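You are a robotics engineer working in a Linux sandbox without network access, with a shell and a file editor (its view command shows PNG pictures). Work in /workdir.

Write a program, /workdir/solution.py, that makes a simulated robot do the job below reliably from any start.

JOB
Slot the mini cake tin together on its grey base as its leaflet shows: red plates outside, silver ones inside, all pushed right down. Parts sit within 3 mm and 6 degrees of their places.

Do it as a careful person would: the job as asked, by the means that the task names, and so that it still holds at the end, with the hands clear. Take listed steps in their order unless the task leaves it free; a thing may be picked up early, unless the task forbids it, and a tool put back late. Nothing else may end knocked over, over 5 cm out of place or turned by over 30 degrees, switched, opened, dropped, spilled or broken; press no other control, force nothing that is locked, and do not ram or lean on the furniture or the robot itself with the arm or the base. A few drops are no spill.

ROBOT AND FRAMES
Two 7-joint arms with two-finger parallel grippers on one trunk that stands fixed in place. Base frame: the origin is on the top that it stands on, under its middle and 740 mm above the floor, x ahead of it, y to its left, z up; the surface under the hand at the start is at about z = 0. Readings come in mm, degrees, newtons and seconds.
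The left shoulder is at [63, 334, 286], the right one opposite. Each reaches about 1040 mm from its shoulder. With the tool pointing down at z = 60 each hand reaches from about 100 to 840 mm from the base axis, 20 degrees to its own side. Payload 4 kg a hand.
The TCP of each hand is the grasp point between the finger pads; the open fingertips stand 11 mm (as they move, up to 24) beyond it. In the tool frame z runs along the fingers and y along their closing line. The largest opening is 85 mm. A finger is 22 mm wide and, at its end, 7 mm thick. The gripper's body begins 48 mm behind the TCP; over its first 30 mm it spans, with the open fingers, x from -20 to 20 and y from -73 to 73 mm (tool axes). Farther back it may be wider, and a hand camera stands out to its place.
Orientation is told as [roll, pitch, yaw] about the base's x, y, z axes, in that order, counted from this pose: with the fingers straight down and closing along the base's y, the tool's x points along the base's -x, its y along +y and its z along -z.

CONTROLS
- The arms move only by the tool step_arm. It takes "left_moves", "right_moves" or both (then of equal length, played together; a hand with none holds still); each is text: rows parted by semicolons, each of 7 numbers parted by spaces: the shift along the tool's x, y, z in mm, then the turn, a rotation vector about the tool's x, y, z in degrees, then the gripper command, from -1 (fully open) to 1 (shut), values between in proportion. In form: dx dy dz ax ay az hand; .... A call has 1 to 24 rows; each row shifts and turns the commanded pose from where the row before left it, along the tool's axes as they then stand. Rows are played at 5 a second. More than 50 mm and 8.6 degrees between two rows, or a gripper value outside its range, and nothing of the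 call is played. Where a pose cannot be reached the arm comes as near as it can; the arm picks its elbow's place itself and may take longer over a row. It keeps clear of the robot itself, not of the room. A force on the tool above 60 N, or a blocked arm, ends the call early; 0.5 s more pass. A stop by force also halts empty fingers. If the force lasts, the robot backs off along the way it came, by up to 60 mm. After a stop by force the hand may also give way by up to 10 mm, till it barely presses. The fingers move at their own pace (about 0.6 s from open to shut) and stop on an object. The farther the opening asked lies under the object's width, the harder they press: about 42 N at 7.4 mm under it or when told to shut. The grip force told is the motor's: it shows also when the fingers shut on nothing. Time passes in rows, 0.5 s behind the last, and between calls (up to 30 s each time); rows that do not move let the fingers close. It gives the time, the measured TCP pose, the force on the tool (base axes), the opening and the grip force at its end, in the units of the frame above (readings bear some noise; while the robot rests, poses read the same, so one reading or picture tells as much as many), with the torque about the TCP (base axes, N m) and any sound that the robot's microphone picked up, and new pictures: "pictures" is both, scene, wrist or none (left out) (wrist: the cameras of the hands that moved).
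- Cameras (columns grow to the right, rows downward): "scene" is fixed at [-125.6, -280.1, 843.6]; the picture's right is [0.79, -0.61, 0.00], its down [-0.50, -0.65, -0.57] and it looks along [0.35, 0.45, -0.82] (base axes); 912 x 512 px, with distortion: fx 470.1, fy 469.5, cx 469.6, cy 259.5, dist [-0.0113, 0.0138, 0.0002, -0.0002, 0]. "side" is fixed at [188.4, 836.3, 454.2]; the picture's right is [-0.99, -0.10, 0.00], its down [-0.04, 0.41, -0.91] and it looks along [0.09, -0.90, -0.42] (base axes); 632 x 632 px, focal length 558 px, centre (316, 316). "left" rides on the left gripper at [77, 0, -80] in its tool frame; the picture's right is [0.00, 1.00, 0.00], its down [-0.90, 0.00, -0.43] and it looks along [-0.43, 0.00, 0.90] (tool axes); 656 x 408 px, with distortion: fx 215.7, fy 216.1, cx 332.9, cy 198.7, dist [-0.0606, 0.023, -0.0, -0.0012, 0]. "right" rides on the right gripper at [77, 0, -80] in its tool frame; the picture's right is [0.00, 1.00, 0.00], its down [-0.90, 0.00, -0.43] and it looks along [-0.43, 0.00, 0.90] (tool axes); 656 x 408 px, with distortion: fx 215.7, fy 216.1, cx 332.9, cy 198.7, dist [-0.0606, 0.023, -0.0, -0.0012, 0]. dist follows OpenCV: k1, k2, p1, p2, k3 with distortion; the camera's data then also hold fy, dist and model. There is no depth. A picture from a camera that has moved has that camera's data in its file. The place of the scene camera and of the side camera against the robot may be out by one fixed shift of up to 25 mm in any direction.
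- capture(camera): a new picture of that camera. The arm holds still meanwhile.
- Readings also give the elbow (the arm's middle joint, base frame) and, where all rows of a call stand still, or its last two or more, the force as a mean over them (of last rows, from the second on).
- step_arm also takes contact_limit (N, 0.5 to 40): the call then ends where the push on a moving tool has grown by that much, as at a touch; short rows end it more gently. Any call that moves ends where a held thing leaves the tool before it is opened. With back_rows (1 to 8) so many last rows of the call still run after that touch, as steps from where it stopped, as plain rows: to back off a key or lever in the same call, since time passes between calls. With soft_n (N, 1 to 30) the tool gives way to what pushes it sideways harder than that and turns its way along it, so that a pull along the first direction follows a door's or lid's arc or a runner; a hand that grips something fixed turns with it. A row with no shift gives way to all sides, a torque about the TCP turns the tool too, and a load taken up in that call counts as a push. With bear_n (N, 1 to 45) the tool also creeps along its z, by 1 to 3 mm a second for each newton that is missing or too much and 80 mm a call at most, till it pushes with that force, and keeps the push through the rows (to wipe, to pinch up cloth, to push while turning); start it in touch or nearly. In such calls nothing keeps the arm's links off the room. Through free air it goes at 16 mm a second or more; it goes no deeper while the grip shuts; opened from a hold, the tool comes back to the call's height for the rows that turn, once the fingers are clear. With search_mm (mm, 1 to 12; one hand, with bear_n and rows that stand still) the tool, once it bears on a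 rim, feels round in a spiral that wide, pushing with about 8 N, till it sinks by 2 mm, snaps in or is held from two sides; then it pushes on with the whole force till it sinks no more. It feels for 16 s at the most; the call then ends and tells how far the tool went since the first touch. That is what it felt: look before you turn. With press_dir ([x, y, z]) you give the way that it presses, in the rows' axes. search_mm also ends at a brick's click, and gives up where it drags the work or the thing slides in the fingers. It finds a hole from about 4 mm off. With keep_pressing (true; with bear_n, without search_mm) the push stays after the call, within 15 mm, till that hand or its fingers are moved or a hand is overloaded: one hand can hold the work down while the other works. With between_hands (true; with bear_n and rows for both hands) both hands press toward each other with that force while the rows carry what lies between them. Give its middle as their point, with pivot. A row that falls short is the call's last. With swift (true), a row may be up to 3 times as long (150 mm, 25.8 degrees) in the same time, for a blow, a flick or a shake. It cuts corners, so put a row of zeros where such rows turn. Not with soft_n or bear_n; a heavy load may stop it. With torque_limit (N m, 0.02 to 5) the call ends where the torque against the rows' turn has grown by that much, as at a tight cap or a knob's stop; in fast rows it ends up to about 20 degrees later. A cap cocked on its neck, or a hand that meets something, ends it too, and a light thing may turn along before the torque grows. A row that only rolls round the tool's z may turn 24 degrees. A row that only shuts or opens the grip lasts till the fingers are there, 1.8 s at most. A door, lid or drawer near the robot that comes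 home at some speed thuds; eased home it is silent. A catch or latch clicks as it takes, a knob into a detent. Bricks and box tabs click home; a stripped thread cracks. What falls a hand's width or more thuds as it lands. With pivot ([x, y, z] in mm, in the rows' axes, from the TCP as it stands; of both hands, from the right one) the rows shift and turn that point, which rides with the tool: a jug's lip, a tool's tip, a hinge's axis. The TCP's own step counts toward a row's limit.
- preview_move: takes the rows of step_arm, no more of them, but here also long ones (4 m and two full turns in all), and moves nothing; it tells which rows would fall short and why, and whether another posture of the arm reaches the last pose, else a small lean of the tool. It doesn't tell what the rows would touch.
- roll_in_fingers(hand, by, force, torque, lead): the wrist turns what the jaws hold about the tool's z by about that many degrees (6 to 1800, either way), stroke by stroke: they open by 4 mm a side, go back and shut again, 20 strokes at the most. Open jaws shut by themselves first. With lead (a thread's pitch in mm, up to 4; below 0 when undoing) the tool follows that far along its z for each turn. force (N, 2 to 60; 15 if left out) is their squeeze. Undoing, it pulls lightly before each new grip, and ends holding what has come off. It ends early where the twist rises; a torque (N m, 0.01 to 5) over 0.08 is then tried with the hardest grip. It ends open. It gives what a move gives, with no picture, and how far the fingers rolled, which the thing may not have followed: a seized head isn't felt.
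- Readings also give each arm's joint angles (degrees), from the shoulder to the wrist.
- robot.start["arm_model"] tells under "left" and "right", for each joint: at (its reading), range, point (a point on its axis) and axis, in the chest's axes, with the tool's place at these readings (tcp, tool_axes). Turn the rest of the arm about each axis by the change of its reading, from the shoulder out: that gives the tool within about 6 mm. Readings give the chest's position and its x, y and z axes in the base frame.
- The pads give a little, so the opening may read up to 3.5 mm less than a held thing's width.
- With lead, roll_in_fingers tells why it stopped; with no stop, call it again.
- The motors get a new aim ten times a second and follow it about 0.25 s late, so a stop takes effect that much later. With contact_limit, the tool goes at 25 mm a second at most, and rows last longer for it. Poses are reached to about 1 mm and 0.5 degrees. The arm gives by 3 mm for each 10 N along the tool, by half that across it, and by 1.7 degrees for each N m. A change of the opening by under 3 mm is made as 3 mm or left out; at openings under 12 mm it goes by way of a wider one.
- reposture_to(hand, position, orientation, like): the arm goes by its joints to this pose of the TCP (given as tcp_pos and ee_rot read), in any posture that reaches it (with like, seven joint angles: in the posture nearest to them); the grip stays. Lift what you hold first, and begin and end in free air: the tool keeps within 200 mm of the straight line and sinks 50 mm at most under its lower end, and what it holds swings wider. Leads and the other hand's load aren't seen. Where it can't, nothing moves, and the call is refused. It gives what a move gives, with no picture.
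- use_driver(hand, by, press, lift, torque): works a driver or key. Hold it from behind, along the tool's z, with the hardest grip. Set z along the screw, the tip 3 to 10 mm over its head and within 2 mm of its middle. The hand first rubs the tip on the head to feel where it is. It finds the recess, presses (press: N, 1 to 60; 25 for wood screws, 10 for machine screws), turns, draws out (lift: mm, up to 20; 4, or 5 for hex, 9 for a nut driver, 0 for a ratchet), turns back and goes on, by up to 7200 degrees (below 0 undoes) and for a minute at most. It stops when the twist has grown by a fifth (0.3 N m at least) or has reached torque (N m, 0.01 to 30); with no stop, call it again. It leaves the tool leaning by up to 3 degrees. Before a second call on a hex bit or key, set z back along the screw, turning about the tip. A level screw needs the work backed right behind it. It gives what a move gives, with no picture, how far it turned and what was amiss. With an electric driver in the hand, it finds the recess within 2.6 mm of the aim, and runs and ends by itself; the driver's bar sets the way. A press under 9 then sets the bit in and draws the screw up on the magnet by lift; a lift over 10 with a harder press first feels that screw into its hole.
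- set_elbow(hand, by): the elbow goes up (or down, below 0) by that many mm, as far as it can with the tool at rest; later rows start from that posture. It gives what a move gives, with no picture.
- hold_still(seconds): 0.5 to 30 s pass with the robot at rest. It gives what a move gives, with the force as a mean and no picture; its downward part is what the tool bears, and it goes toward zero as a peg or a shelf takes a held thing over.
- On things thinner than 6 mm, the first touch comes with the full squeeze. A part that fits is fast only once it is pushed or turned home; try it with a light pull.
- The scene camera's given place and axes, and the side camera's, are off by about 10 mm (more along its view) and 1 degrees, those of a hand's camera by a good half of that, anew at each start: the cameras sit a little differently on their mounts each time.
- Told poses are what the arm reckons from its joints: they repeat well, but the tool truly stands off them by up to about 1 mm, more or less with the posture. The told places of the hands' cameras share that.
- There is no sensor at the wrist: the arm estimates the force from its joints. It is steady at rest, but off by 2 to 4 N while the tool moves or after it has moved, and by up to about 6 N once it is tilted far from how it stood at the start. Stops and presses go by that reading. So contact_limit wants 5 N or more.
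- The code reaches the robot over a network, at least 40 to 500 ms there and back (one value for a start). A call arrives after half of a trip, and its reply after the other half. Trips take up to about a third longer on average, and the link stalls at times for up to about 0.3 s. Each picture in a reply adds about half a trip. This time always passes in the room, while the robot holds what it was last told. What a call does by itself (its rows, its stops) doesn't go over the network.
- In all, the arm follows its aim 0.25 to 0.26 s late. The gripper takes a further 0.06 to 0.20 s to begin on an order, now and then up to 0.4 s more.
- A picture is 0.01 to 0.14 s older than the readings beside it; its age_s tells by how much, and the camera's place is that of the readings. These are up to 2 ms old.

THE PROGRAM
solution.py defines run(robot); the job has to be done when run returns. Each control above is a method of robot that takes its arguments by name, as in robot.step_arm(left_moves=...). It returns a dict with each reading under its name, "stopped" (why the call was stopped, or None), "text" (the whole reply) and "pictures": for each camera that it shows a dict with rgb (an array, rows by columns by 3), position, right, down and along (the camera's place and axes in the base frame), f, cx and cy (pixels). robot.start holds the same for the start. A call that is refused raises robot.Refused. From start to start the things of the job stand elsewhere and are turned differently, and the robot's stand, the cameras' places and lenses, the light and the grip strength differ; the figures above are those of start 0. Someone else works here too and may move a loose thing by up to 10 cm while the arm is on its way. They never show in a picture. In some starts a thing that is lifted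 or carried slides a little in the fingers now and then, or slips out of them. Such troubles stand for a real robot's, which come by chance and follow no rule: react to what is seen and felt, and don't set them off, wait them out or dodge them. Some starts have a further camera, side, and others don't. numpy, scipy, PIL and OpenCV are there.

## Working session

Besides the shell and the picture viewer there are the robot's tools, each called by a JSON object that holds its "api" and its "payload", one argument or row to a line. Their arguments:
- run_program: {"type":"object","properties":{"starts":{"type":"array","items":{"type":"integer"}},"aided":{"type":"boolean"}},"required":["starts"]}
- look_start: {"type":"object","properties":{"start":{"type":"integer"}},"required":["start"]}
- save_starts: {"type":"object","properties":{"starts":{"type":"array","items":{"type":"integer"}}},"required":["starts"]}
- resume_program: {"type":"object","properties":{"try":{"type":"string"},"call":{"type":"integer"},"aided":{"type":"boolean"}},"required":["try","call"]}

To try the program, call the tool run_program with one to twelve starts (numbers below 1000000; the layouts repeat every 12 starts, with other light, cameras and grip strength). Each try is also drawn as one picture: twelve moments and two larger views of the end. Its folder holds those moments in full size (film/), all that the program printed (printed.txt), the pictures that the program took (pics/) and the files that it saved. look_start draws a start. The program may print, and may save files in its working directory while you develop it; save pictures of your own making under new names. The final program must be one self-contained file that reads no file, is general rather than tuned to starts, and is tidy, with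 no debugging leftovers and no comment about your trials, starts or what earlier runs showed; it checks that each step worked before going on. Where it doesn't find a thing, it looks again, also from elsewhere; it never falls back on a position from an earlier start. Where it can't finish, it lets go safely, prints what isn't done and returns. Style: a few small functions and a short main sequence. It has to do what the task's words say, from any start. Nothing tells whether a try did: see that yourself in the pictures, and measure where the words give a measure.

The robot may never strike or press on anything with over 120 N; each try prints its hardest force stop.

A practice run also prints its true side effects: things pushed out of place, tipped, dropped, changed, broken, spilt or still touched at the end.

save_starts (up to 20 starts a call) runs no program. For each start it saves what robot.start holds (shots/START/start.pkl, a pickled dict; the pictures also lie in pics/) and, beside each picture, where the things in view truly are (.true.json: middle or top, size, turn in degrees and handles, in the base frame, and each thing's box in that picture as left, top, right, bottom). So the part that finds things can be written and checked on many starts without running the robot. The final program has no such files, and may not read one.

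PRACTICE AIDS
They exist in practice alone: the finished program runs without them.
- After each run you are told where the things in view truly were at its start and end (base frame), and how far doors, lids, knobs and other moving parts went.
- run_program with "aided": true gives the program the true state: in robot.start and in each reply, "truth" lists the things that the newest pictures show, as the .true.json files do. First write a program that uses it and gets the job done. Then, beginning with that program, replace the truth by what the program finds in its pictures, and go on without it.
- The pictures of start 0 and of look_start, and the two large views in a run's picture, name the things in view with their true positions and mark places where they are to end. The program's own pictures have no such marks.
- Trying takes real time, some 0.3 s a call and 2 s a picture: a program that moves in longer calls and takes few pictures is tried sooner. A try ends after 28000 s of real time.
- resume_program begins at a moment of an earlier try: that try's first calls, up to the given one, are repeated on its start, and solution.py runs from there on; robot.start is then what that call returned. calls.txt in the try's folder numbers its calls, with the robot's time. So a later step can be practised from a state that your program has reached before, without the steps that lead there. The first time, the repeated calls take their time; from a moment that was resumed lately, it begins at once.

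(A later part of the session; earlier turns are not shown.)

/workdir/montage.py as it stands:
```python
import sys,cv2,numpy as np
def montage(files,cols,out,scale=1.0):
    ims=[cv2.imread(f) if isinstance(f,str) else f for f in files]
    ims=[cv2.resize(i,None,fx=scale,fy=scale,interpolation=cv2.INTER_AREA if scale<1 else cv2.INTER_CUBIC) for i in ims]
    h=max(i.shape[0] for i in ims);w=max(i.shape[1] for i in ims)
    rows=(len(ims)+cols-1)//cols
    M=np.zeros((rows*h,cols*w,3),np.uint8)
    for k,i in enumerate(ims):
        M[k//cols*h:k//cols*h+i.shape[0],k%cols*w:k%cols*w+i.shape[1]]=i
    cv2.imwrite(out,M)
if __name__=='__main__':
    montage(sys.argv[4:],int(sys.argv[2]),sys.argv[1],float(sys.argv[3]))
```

View /workdir/v/a.png

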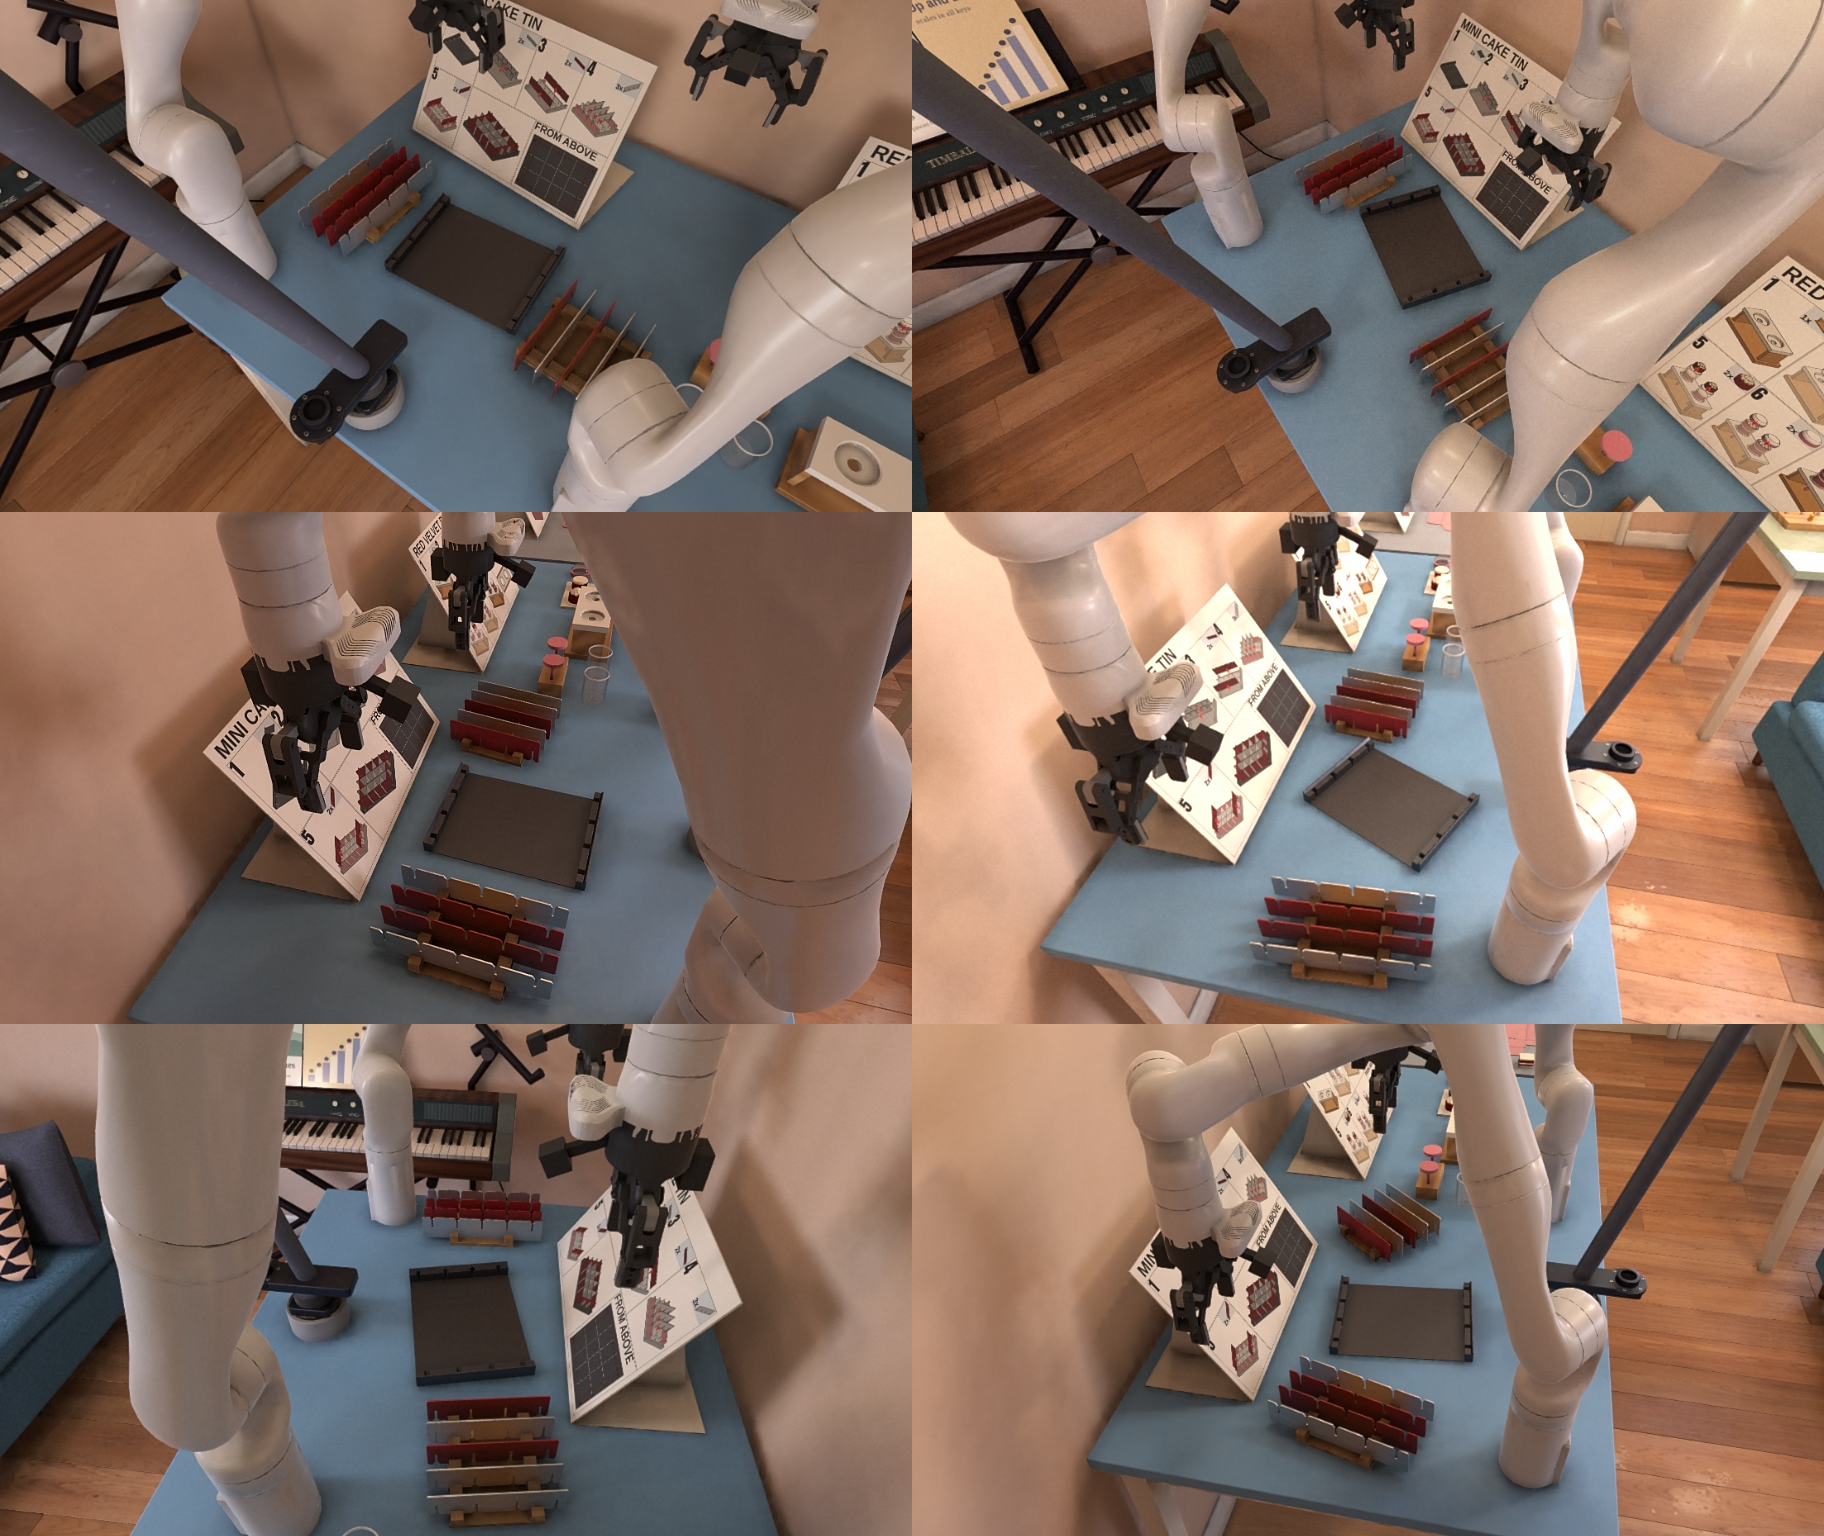

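View /workdir/v/b.png

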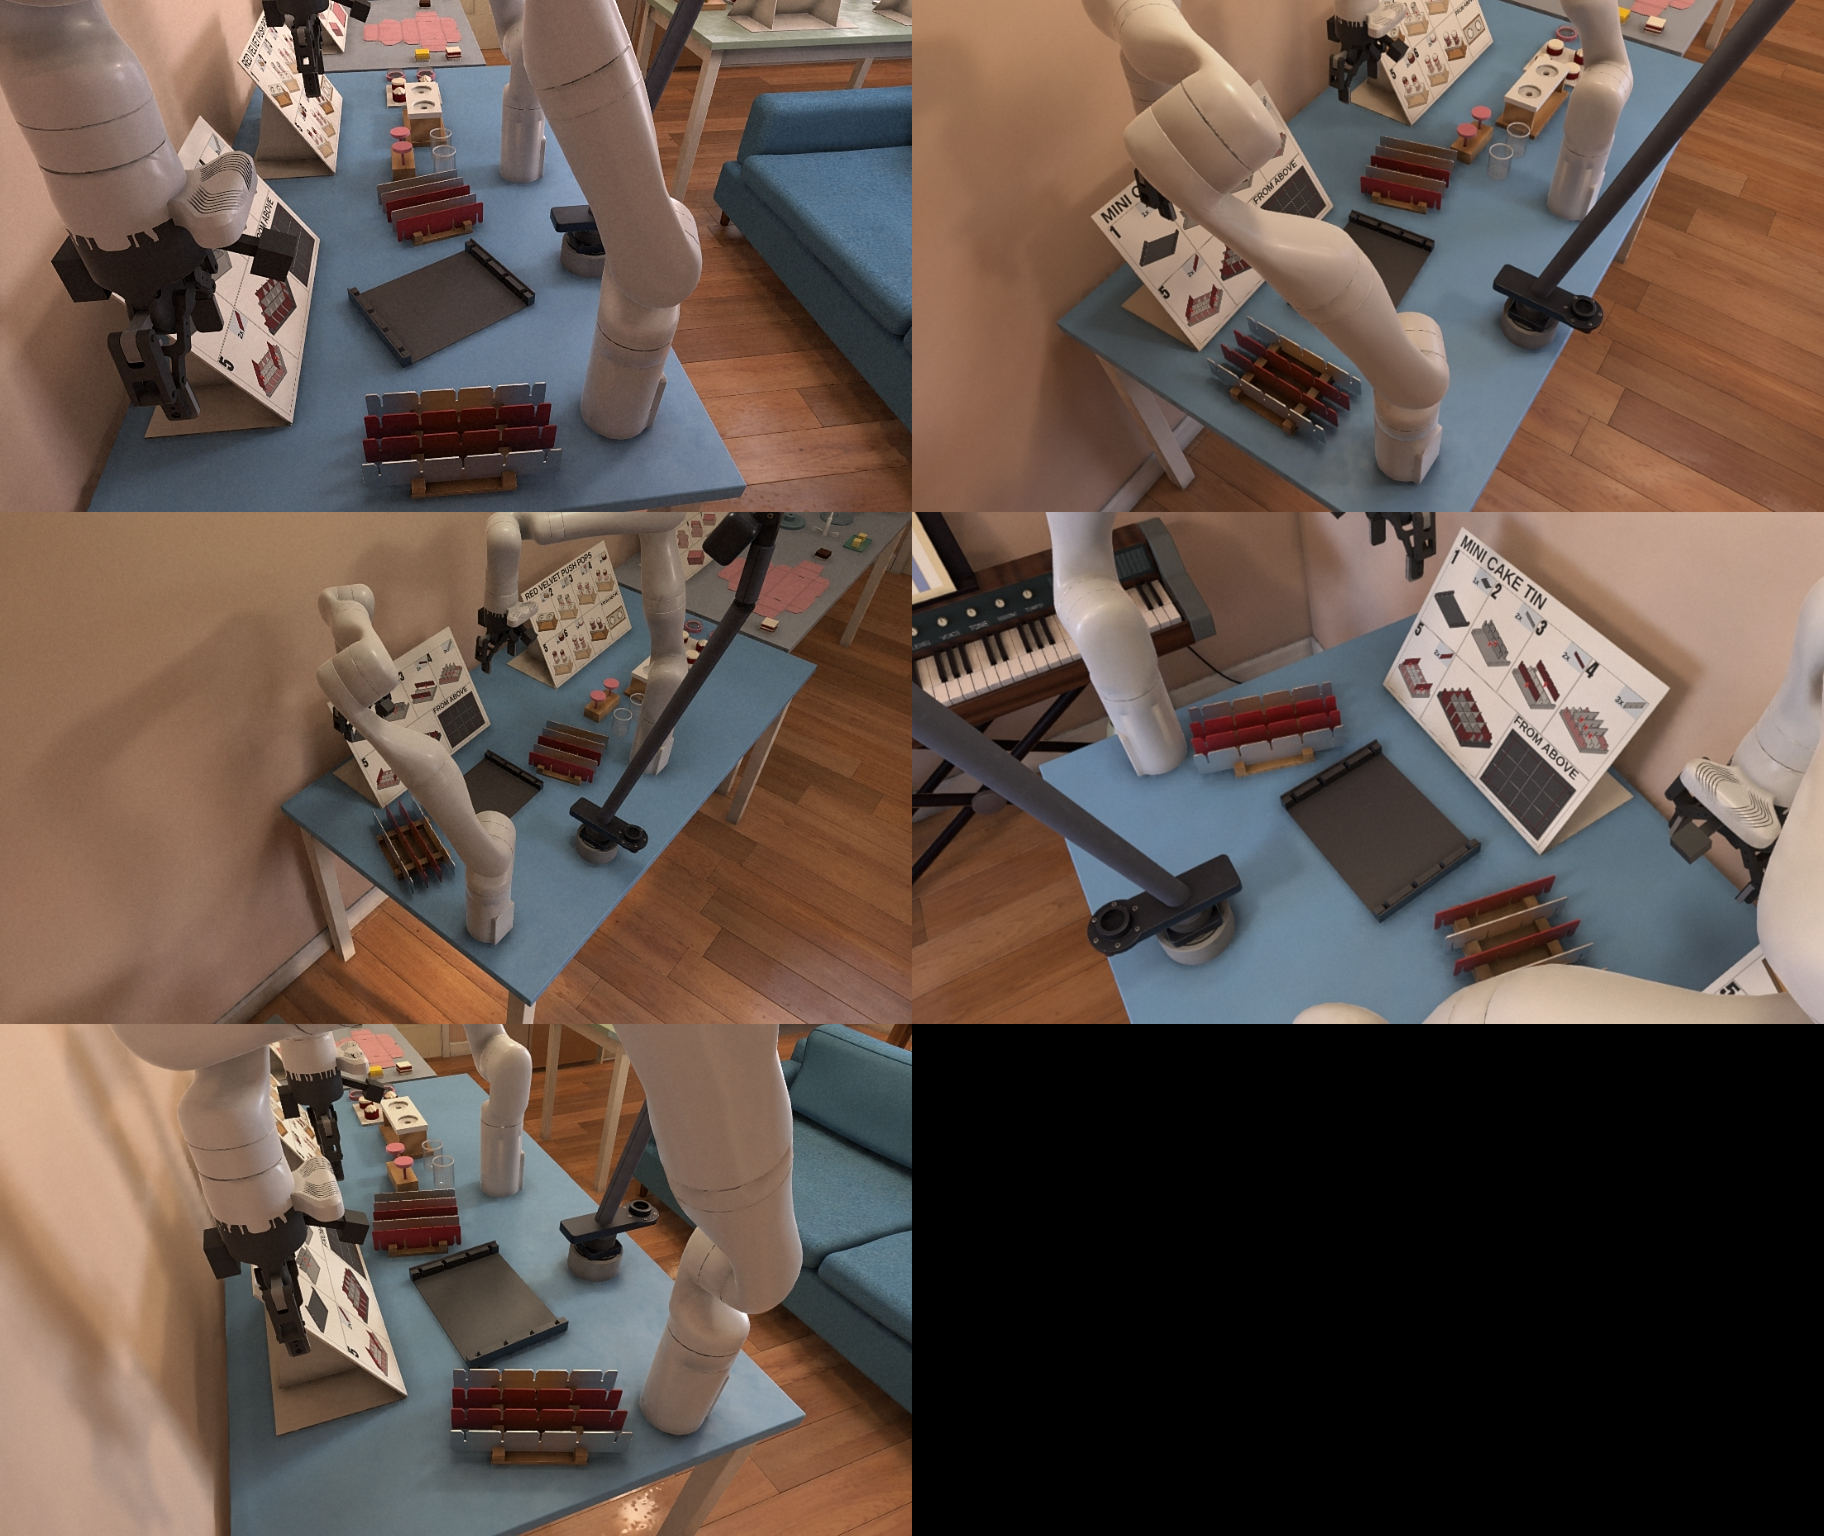

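```bash
cd /workdir; cat > lib0.py <<'E'
import numpy as np, pickle
from scipy.spatial.transform import Rotation as Rot
R0=np.diag([-1.,1.,-1.])
def ori(yaw,pitch=0,roll=0):
    # yaw about z after pitch/roll
    return Rot.from_euler('xyz',[roll,pitch,yaw],degrees=True).as_matrix()@R0
class Arm:
    def __init__(s,robot,side):
        s.robot=robot;s.side=side;s.last=robot.start;s.grip=-1
        s.sync()
    def meas(s):
        r,p,y=s.last[s.side+'_ee_rot']
        return np.array(s.last[s.side+'_tcp_pos'],float),ori(y,p,r)
    def sync(s):
        s.p,s.R=s.meas()
    def rows(s,p,R,grip,step=40,turn=8):
        rv=Rot.from_matrix(s.R.T@R).as_rotvec()
        n=int(max(1,np.ceil(np.linalg.norm(p-s.p)/step),np.ceil(np.degrees(np.linalg.norm(rv))/turn)))
        out=[]
        for i in range(n):
            Ri=s.R@Rot.from_rotvec(rv*i/n).as_matrix()
            out.append([*(Ri.T@(p-s.p)/n),*np.degrees(rv/n),grip])
        s.p,s.R=np.array(p,float),R
        return out
    def play(s,rows,**kw):
        for i in range(0,len(rows),24):
            txt=';'.join(' '.join(f'{v:.4f}' for v in r) for r in rows[i:i+24])
            k=dict(kw)
            if i+24<len(rows): k.pop('pictures',None)
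            s.last=s.robot.step_arm(**{s.side+'_moves':txt},**k)
            if s.last['stopped']:
                print('STOP',s.last['stopped']);s.sync();break
        return s.last
    def go(s,p=None,R=None,grip=None,step=40,turn=8,**kw):
        if grip is not None: s.grip=grip
        p=s.p if p is None else np.array(p,float)
        R=s.R if R is None else R
        return s.play(s.rows(p,R,s.grip,step,turn),**kw)
    def rep(s,tag=''):
        l=s.last;d=s.side
        print(tag,d,'t',l['clock'],'cmd',np.round(s.p,1),'pos',l[d+'_tcp_pos'],'rot',l[d+'_ee_rot'],'F',l[d+'_wrist_force'],'T',l[d+'_torque'],'w',l[d+'_gripper_width'],'gf',l[d+'_grip_force'],'q',l[d+'_joint angles'])
    def pic(s):
        r=s.robot.capture(camera=s.side)
        return r['pictures'][s.side]
E
cat > solution.py <<'E'
import sys; sys.path.insert(0,'/workdir')
from lib0 import *
def run(robot):
    L=Arm(robot,'left');Rr=Arm(robot,'right')
    print(robot.start['truth'])
    pics=[]
    def shot(a,tag):
        a.rep(tag);p=a.pic();p['tag']=tag;p['truth']=None;pics.append(p)
    Rr.go([330,-300,300],ori(0))
    L.go([400,300,300],ori(0))
    for y in (300,190,90):
        L.go([470,y,250],ori(0,-50));shot(L,f'leaf{y}')
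    for y in (90,190,300):
        L.go([470,y,170],ori(0,-50));shot(L,f'leaf{y}b')
    L.go([330,80,250],ori(-13));shot(L,'base hi')
    c=np.array([293,81,0.]);u=np.array([np.cos(np.radians(-13)),np.sin(np.radians(-13)),0]);v=np.array([-u[1],u[0],0])
    L.go(c+u*77+[0,0,130],ori(-13));shot(L,'base mid')
    L.go(c+u*130+[0,0,60],ori(-13));shot(L,'base far rail')
    L.go(c+u*130+v*50+[0,0,50],ori(-13));shot(L,'base far rail')
    L.go(c-u*40+[0,0,60],ori(-13));shot(L,'base near rail')
    L.go(c-u*40+v*50+[0,0,50],ori(-13));shot(L,'base near rail')
    L.go(c+u*110+[0,0,100],ori(-13+90));shot(L,'base side')
    L.go(c+u*110+v*60+[0,0,55],ori(-13+90));shot(L,'base side')
    L.go([300,300,200],ori(20));shot(L,'rack')
    L.go([300,320,110],ori(20));shot(L,'rack')
    L.go([270,280,110],ori(110));shot(L,'rack')
    L.go([400,300,300],ori(0))
    Rr.go([330,-200,200],ori(-24));shot(Rr,'srack')
    Rr.go([310,-205,110],ori(-24));shot(Rr,'srack')
    Rr.go([290,-140,110],ori(-114));shot(Rr,'srack')
    pickle.dump(pics,open('ex0.pkl','wb'))
E
```

```text
(no output)
```

{"api": "run_program", "payload": {
  "starts": [0],
  "aided": true
}}

```text
start 0: the program ran to its end; ended at 47 s after 43 calls; force stops 0; side effects: none; picture: runs/002_start0/film.png
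truly, at the start (base frame, mm): cake tin base middle [293.0, 81.0, 13.0], turned -13.0 degrees; long tin side middle [258.0, 324.0, 32.0], turned 20.0 degrees; long tin divider middle [246.0, 356.0, 32.0], turned 20.0 degrees; long tin divider middle [281.0, 260.0, 32.0], turned 20.0 degrees; long tin side middle [269.0, 292.0, 32.0], turned 20.0 degrees; short tin side middle [267.0, -188.0, 32.0], turned -24.0 degrees; short tin divider middle [239.0, -250.0, 32.0], turned -24.0 degrees; short tin divider middle [281.0, -157.0, 32.0], turned -24.0 degrees; short tin divider middle [253.0, -219.0, 32.0], turned -24.0 degrees; short tin side middle [295.0, -126.0, 32.0], turned -24.0 degrees; mini cake tin leaflet middle [602.0, 195.0, 133.0], turned -94.0 degrees; short plate rack middle [267.0, -188.0, 12.0], turned -24.0 degrees; long plate rack middle [263.0, 308.0, 12.0], turned 20.0 degrees; pusher middle [320.0, -345.0, 42.0], turned -90.0 degrees; push pop tube middle [230.0, -335.0, 33.0], turned -90.0 degrees; pusher middle [321.0, -416.0, 42.0], turned -90.0 degrees
truly, at the end (base frame, mm): cake tin base middle [293.0, 81.0, 13.0], turned -13.0 degrees; long tin side middle [258.0, 324.0, 32.0], turned 20.0 degrees; long tin divider middle [246.0, 356.0, 32.0], turned 20.0 degrees; long tin divider middle [281.0, 260.0, 32.0], turned 20.0 degrees; long tin side middle [269.0, 292.0, 32.0], turned 20.0 degrees; short tin side middle [267.0, -188.0, 32.0], turned -24.0 degrees; short tin divider middle [239.0, -250.0, 32.0], turned -24.0 degrees; short tin divider middle [281.0, -157.0, 32.0], turned -24.0 degrees; short tin divider middle [253.0, -219.0, 32.0], turned -24.0 degrees; short tin side middle [295.0, -126.0, 32.0], turned -24.0 degrees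; short plate rack middle [267.0, -188.0, 12.0], turned -24.0 degrees; mini cake tin leaflet middle [602.0, 195.0, 133.0], turned -94.0 degrees; pusher middle [320.0, -345.0, 42.0], turned -90.0 degrees; push pop tube middle [230.0, -335.0, 33.0], turned -90.0 degrees; pusher block middle [320.0, -380.0, 16.0], turned -90.0 degrees; pusher middle [321.0, -416.0, 42.0], turned -90.0 degrees
.9, -35.1, 148.7] rot [-1.4, 7.2, -12.8] F [0.3, -0.8, 0.1] T [0.05, -0.12, -0.3] w 85.2 gf 0.0 q [88.7, 55.6, 79.2, 93.0, -55.6, 86.8, -169.5]
base far rail left t 21.4 cmd [419.7  51.8  60. ] pos [390.1, -47.5, 73.1] rot [-1.4, 7.3, -12.9] F [-0.2, -0.6, -0.1] T [0.02, -0.2, -0.1] w 85.2 gf 0.1 q [81.2, 63.9, 72.9, 88.7, -62.4, 82.7, -167.4]
base far rail left t 22.5 cmd [430.9 100.5  50. ] pos [399.6, 2.3, 62.3] rot [-1.6, 7.2, -12.8] F [0.2, -1.2, 0.0] T [0.23, -0.06, -0.04] w 85.2 gf 0.0 q [78.5, 62.8, 72.4, 95.5, -62.1, 79.1, -159.2]
base near rail left t 24.6 cmd [254.  90.  60.] pos [225.4, -9.4, 94.5] rot [-1.5, 7.1, -12.8] F [0.6, 0.4, -0.7] T [0.01, -0.19, -0.13] w 85.2 gf 0.0 q [105.8, 54.1, 79.3, 115.0, -59.5, 74.6, -167.8]
base near rail left t 25.7 cmd [265.3 138.7  50. ] pos [234.9, 39.1, 83.7] rot [-1.7, 7.2, -12.8] F [0.6, -1.2, -2.3] T [0.13, -0.1, -0.29] w 85.2 gf 0.1 q [102.1, 52.4, 79.1, 122.2, -59.5, 70.5, -158.5]
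base side left t 28.0 cmd [400.2  56.3 100. ] pos [281.2, 12.7, 93.8] rot [2.2, 6.9, 17.4] F [0.7, -1.7, -0.1] T [0.31, -0.18, -0.22] w 85.2 gf 0.1 q [94.3, 87.9, 113.4, 112.4, -75.6, 117.4, -175.5]
base side left t 29.1 cmd [413.7 114.7  55. ] pos [332.8, 30.6, 41.8] rot [2.2, 7.3, 17.4] F [-0.7, -1.2, 0.9] T [0.32, -0.19, -0.18] w 85.2 gf 0.0 q [88.6, 81.6, 95.8, 110.2, -77.2, 99.6, -174.7]
rack left t 31.5 cmd [300. 300. 200.] pos [453.6, 222.4, 173.6] rot [-4.8, 5.4, -40.0] F [-0.3, -0.5, 0.3] T [0.0, -0.23, -0.31] w 85.2 gf 0.1 q [59.9, 60.2, 95.3, 100.3, -55.2, 95.0, -98.3]
rack left t 33.0 cmd [300. 320. 110.] pos [459.1, 232.3, 81.6] rot [-4.7, 5.5, -39.8] F [-0.8, 0.5, 1.2] T [-0.16, -0.15, -0.16] w 85.2 gf 0.0 q [56.9, 68.2, 87.9, 105.7, -64.2, 87.4, -93.8]
rack left t 36.1 cmd [270. 280. 110.] pos [409.2, 238.5, 88.0] rot [5.6, 4.4, 50.4] F [1.5, -0.1, 0.0] T [0.15, 0.13, -0.1] w 85.2 gf 0.1 q [60.8, 76.9, 101.7, 115.1, -67.0, 98.4, -173.2]
srack right t 42.1 cmd [ 330. -200.  200.] pos [330.8, -200.2, 200.1] rot [0.1, 0.1, -24.1] F [-0.4, 1.0, 2.1] T [-0.32, 0.18, 0.05] w 85.2 gf 0.1 q [21.3, 7.3, -4.3, 120.8, 0.5, 51.9, 130.1]
srack right t 43.4 cmd [ 310. -205.  110.] pos [310.1, -205.3, 110.6] rot [0.1, 0.1, -24.0] F [-0.4, 1.2, 3.4] T [-0.09, 0.15, -0.21] w 85.2 gf 0.0 q [22.1, 16.5, -4.8, 132.6, 2.4, 31.0, 127.2]
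srack right t 46.7 cmd [ 290. -140.  110.] pos [290.0, -140.1, 110.0] rot [-0.1, -0.1, -113.9] F [2.4, 0.5, 0.6] T [-0.06, 0.53, -0.15] w 85.2 gf 0.1 q [53.3, 18.4, 17.4, 130.1, -10.0, 32.9, 37.9]
```

```bash
cd /workdir; ls runs/002_start0 runs/002_start0/pics | head -80; grep -v truth runs/002_start0/printed.txt | cut -c1-330 | tail -n +2| head -12; cut -c1-200 runs/002_start0/calls.txt | head -20
```

```text
runs/002_start0:
calls.txt
ex0.pkl
film
film.png
pics
printed.txt
solution.py

runs/002_start0/pics:
000_left.json
000_left.png
000_right.json
000_right.png
000_scene.json
000_scene.png
000_side.json
000_side.png
005_left.json
005_left.png
007_left.json
007_left.png
009_left.json
009_left.png
011_left.json
011_left.png
014_left.json
014_left.png
016_left.json
016_left.png
018_left.json
018_left.png
021_left.json
021_left.png
023_left.json
023_left.png
025_left.json
025_left.png
027_left.json
027_left.png
030_left.json
030_left.png
032_left.json
032_left.png
034_left.json
034_left.png
037_left.json
037_left.png
039_left.json
039_left.png
041_left.json
041_left.png
045_right.json
045_right.png
047_right.json
047_right.png
050_right.json
050_right.png
leaf300 left t 7.1 cmd [470. 300. 250.] pos [460.6, 299.9, 255.9] rot [0.1, -43.3, 0.1] F [3.1, -2.2, -0.5] T [0.23, 0.27, 0.46] w 85.2 gf 0.1 q [148.1, 6.4, 149.0, 140.6, -61.9, 3.4, -119.7]
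leaf190 left t 9.0 cmd [470. 190. 250.] pos [461.5, 189.8, 256.0] rot [0.6, -43.0, -0.1] F [2.4, -0.9, -1.9] T [-0.07, -0.15, 0.17] w 85.2 gf 0.0 q [114.3, 25.8, 103.2, 134.8, -54.3, 14.1, -150.6]
leaf90 left t 10.5 cmd [470.  90. 250.] pos [461.7, 89.4, 255.1] rot [0.5, -43.0, -0.1] F [2.3, -0.2, -0.8] T [0.06, 0.06, 0.25] w 85.2 gf 0.1 q [112.9, 45.2, 100.1, 124.2, -57.8, 30.7, -164.1]
leaf90b left t 11.9 cmd [470.  90. 170.] pos [451.6, 89.8, 176.0] rot [0.4, -43.0, -0.1] F [0.4, -1.6, -1.8] T [-0.03, -0.24, 0.38] w 85.2 gf 0.1 q [104.7, 40.3, 76.2, 132.0, -83.5, 9.8, -144.8]
leaf190b left t 13.7 cmd [470. 190. 170.] pos [450.9, 190.0, 177.0] rot [0.4, -43.0, -0.1] F [0.8, -0.7, -2.8] T [0.02, -0.43, 0.54] w 85.2 gf 0.1 q [97.4, 45.0, 93.9, 144.1, -109.9, 31.9, -101.8]
leaf300b left t 14.8 cmd [470. 300. 170.] pos [451.9, 201.8, 176.8] rot [0.4, -42.9, 0.0] F [1.6, -0.4, -2.4] T [-0.07, -0.2, 0.32] w 85.2 gf 0.0 q [95.2, 42.7, 93.0, 145.1, -112.7, 31.4, -96.4]
base hi left t 18.2 cmd [330.  80. 250.] pos [324.1, -18.5, 273.1] rot [-1.1, 7.1, -12.7] F [-0.7, -0.4, 1.2] T [0.15, -0.42, -0.19] w 85.2 gf 0.1 q [93.7, 45.0, 87.7, 86.2, -45.5, 98.2, -175.5]
base mid left t 19.9 cmd [368.   63.7 130. ] pos [346.9, -35.1, 148.7] rot [-1.4, 7.2, -12.8] F [0.3, -0.8, 0.1] T [0.05, -0.12, -0.3] w 85.2 gf 0.0 q [88.7, 55.6, 79.2, 93.0, -55.6, 86.8, -169.5]
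base far rail left t 21.4 cmd [419.7  51.8  60. ] pos [390.1, -47.5, 73.1] rot [-1.4, 7.3, -12.9] F [-0.2, -0.6, -0.1] T [0.02, -0.2, -0.1] w 85.2 gf 0.1 q [81.2, 63.9, 72.9, 88.7, -62.4, 82.7, -167.4]
base far rail left t 22.5 cmd [430.9 100.5  50. ] pos [399.6, 2.3, 62.3] rot [-1.6, 7.2, -12.8] F [0.2, -1.2, 0.0] T [0.23, -0.06, -0.04] w 85.2 gf 0.0 q [78.5, 62.8, 72.4, 95.5, -62.1, 79.1, -159.2]
base near rail left t 24.6 cmd [254.  90.  60.] pos [225.4, -9.4, 94.5] rot [-1.5, 7.1, -12.8] F [0.6, 0.4, -0.7] T [0.01, -0.19, -0.13] w 85.2 gf 0.0 q [105.8, 54.1, 79.3, 115.0, -59.5, 74.6, -167.8]
base near rail left t 25.7 cmd [265.3 138.7  50. ] pos [234.9, 39.1, 83.7] rot [-1.7, 7.2, -12.8] F [0.6, -1.2, -2.3] T [0.13, -0.1, -0.29] w 85.2 gf 0.1 q [102.1, 52.4, 79.1, 122.2, -59.5, 70.5, -158.5]
1 2.8 s step_arm
2 4.0 s step_arm
3 7.1 s step_arm
4 7.2 s capture
5 9.0 s step_arm
6 9.1 s capture
7 10.5 s step_arm
8 10.6 s capture
9 11.9 s step_arm
10 12.0 s capture
11 13.7 s step_arm
12 13.8 s capture
13 14.8 s step_arm
14 14.9 s capture
15 18.2 s step_arm
16 18.3 s capture
17 19.9 s step_arm
18 20.1 s capture
19 21.4 s step_arm
20 21.5 s capture
```

```bash
cd /workdir; python3 - <<'E'
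import cv2
from montage import montage
P='runs/002_start0/pics/'
ims=[cv2.rotate(cv2.imread(P+f'{i:03d}_left.png'),cv2.ROTATE_180) for i in (5,7,9,11,14,16)]
montage(ims,2,'v/a.png',1.4)
E
```

```text
(no output)
```

View /workdir/v/a.png

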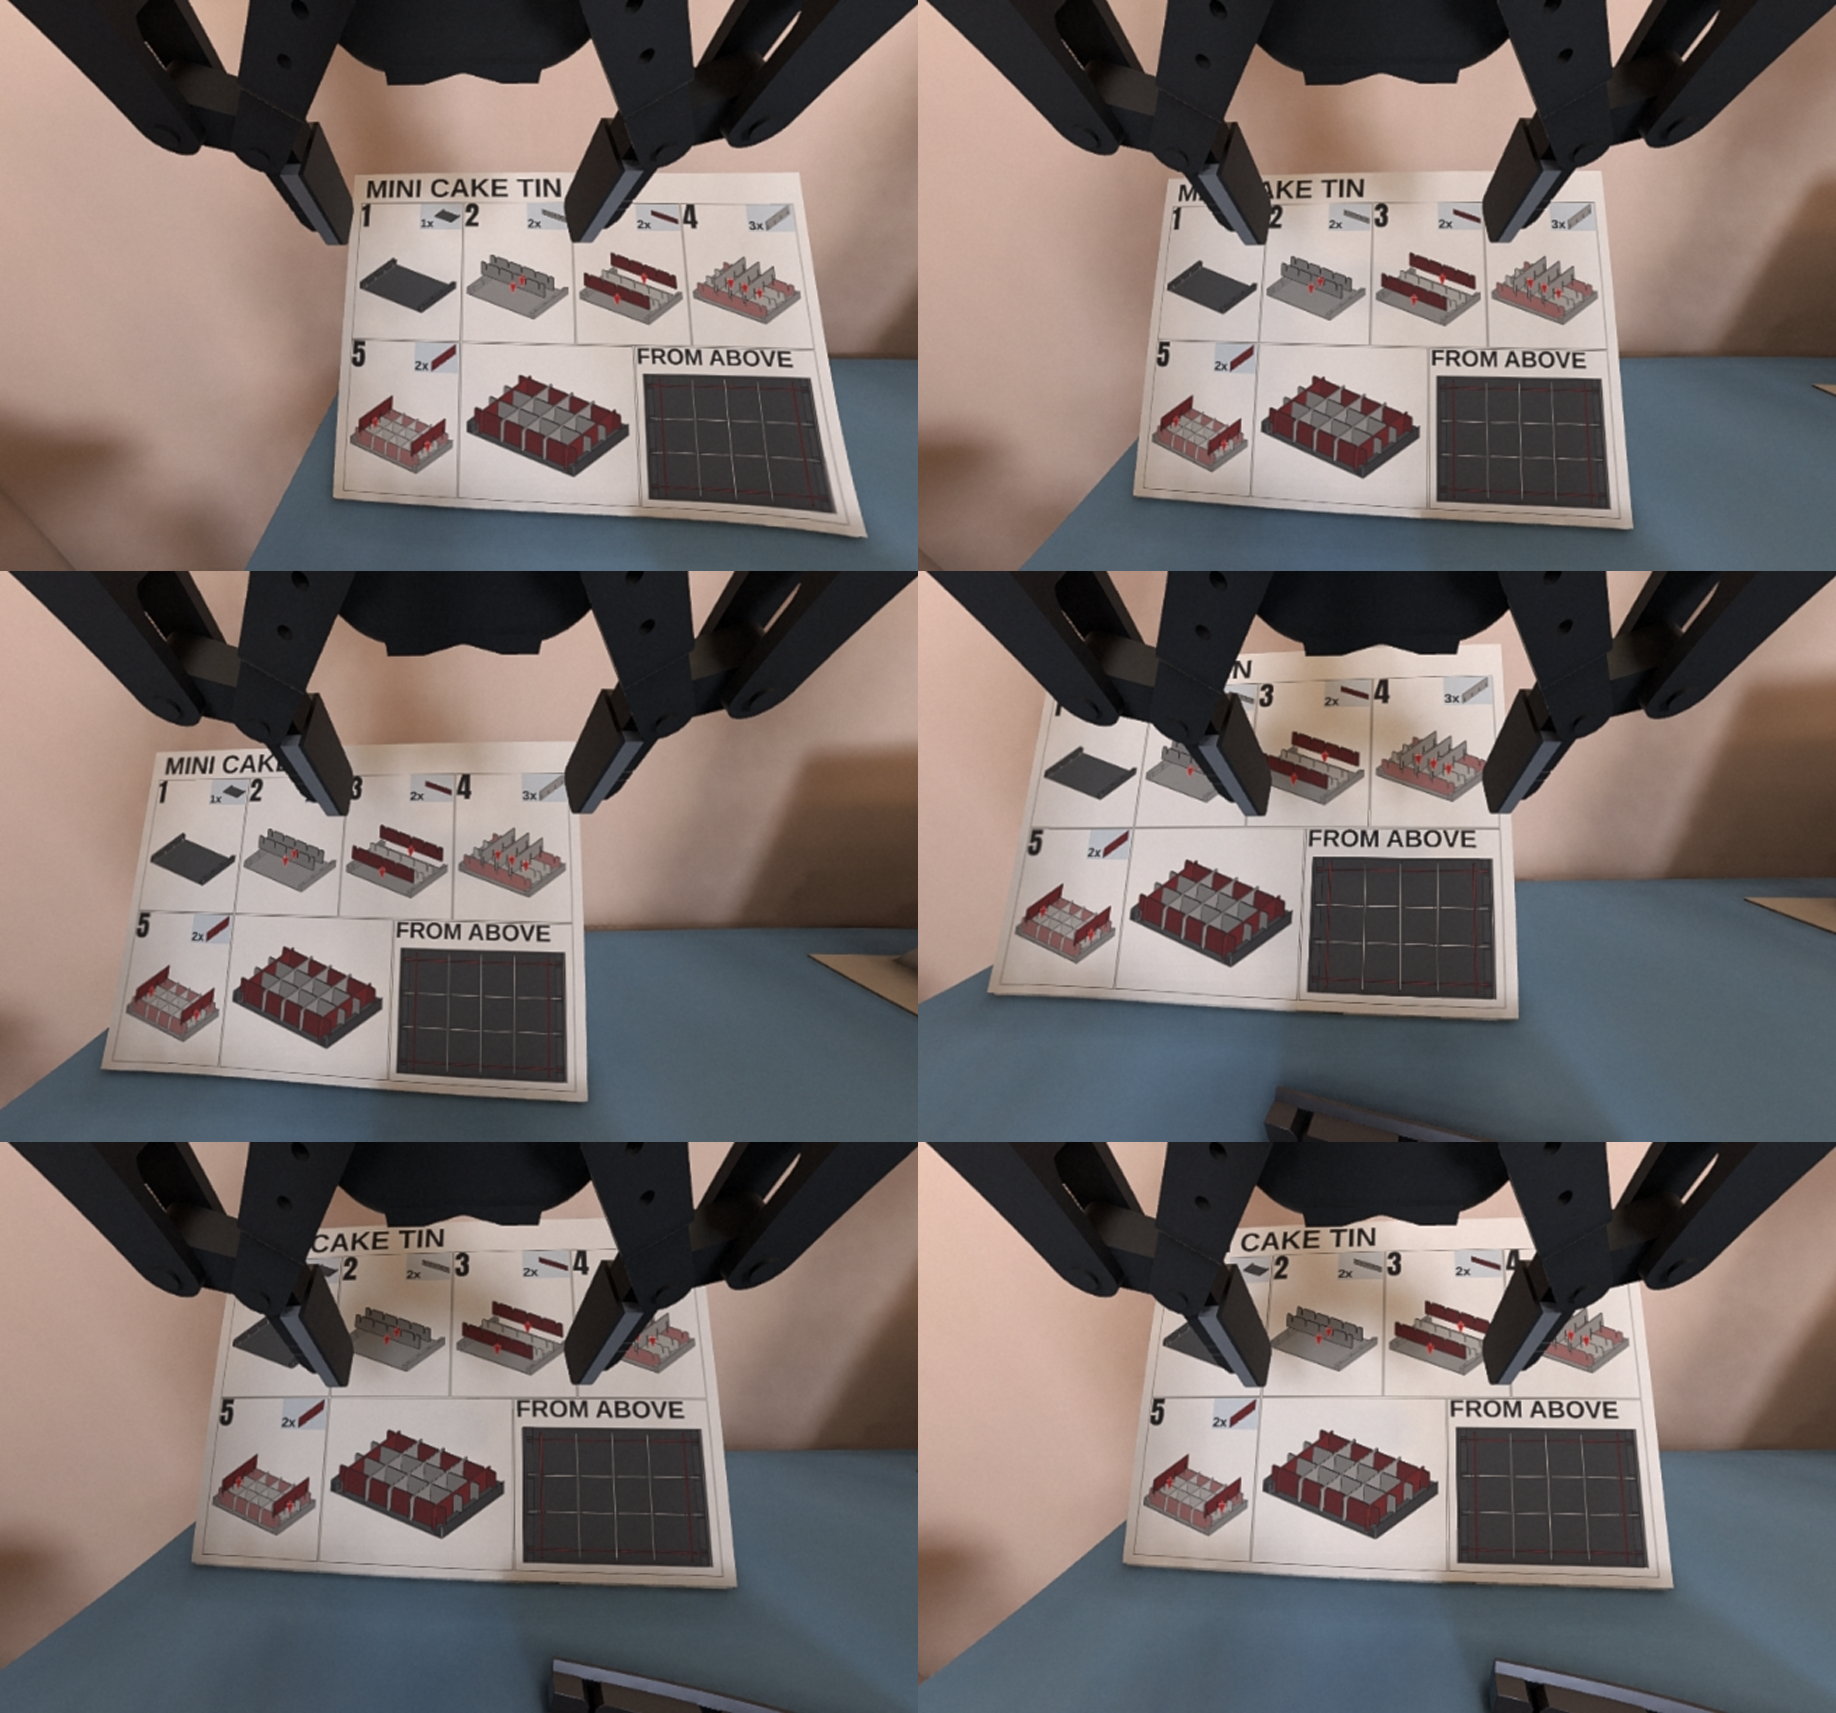

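```bash
cd /workdir; python3 - <<'E'
import cv2
from montage import montage
P='runs/002_start0/pics/'
ims=[cv2.imread(P+f) for f in ('025_left.png','030_left.png','034_left.png','041_left.png','047_right.png','050_right.png')]
montage(ims,2,'v/a.png',1.4)
E
```

```text
(no output)
```

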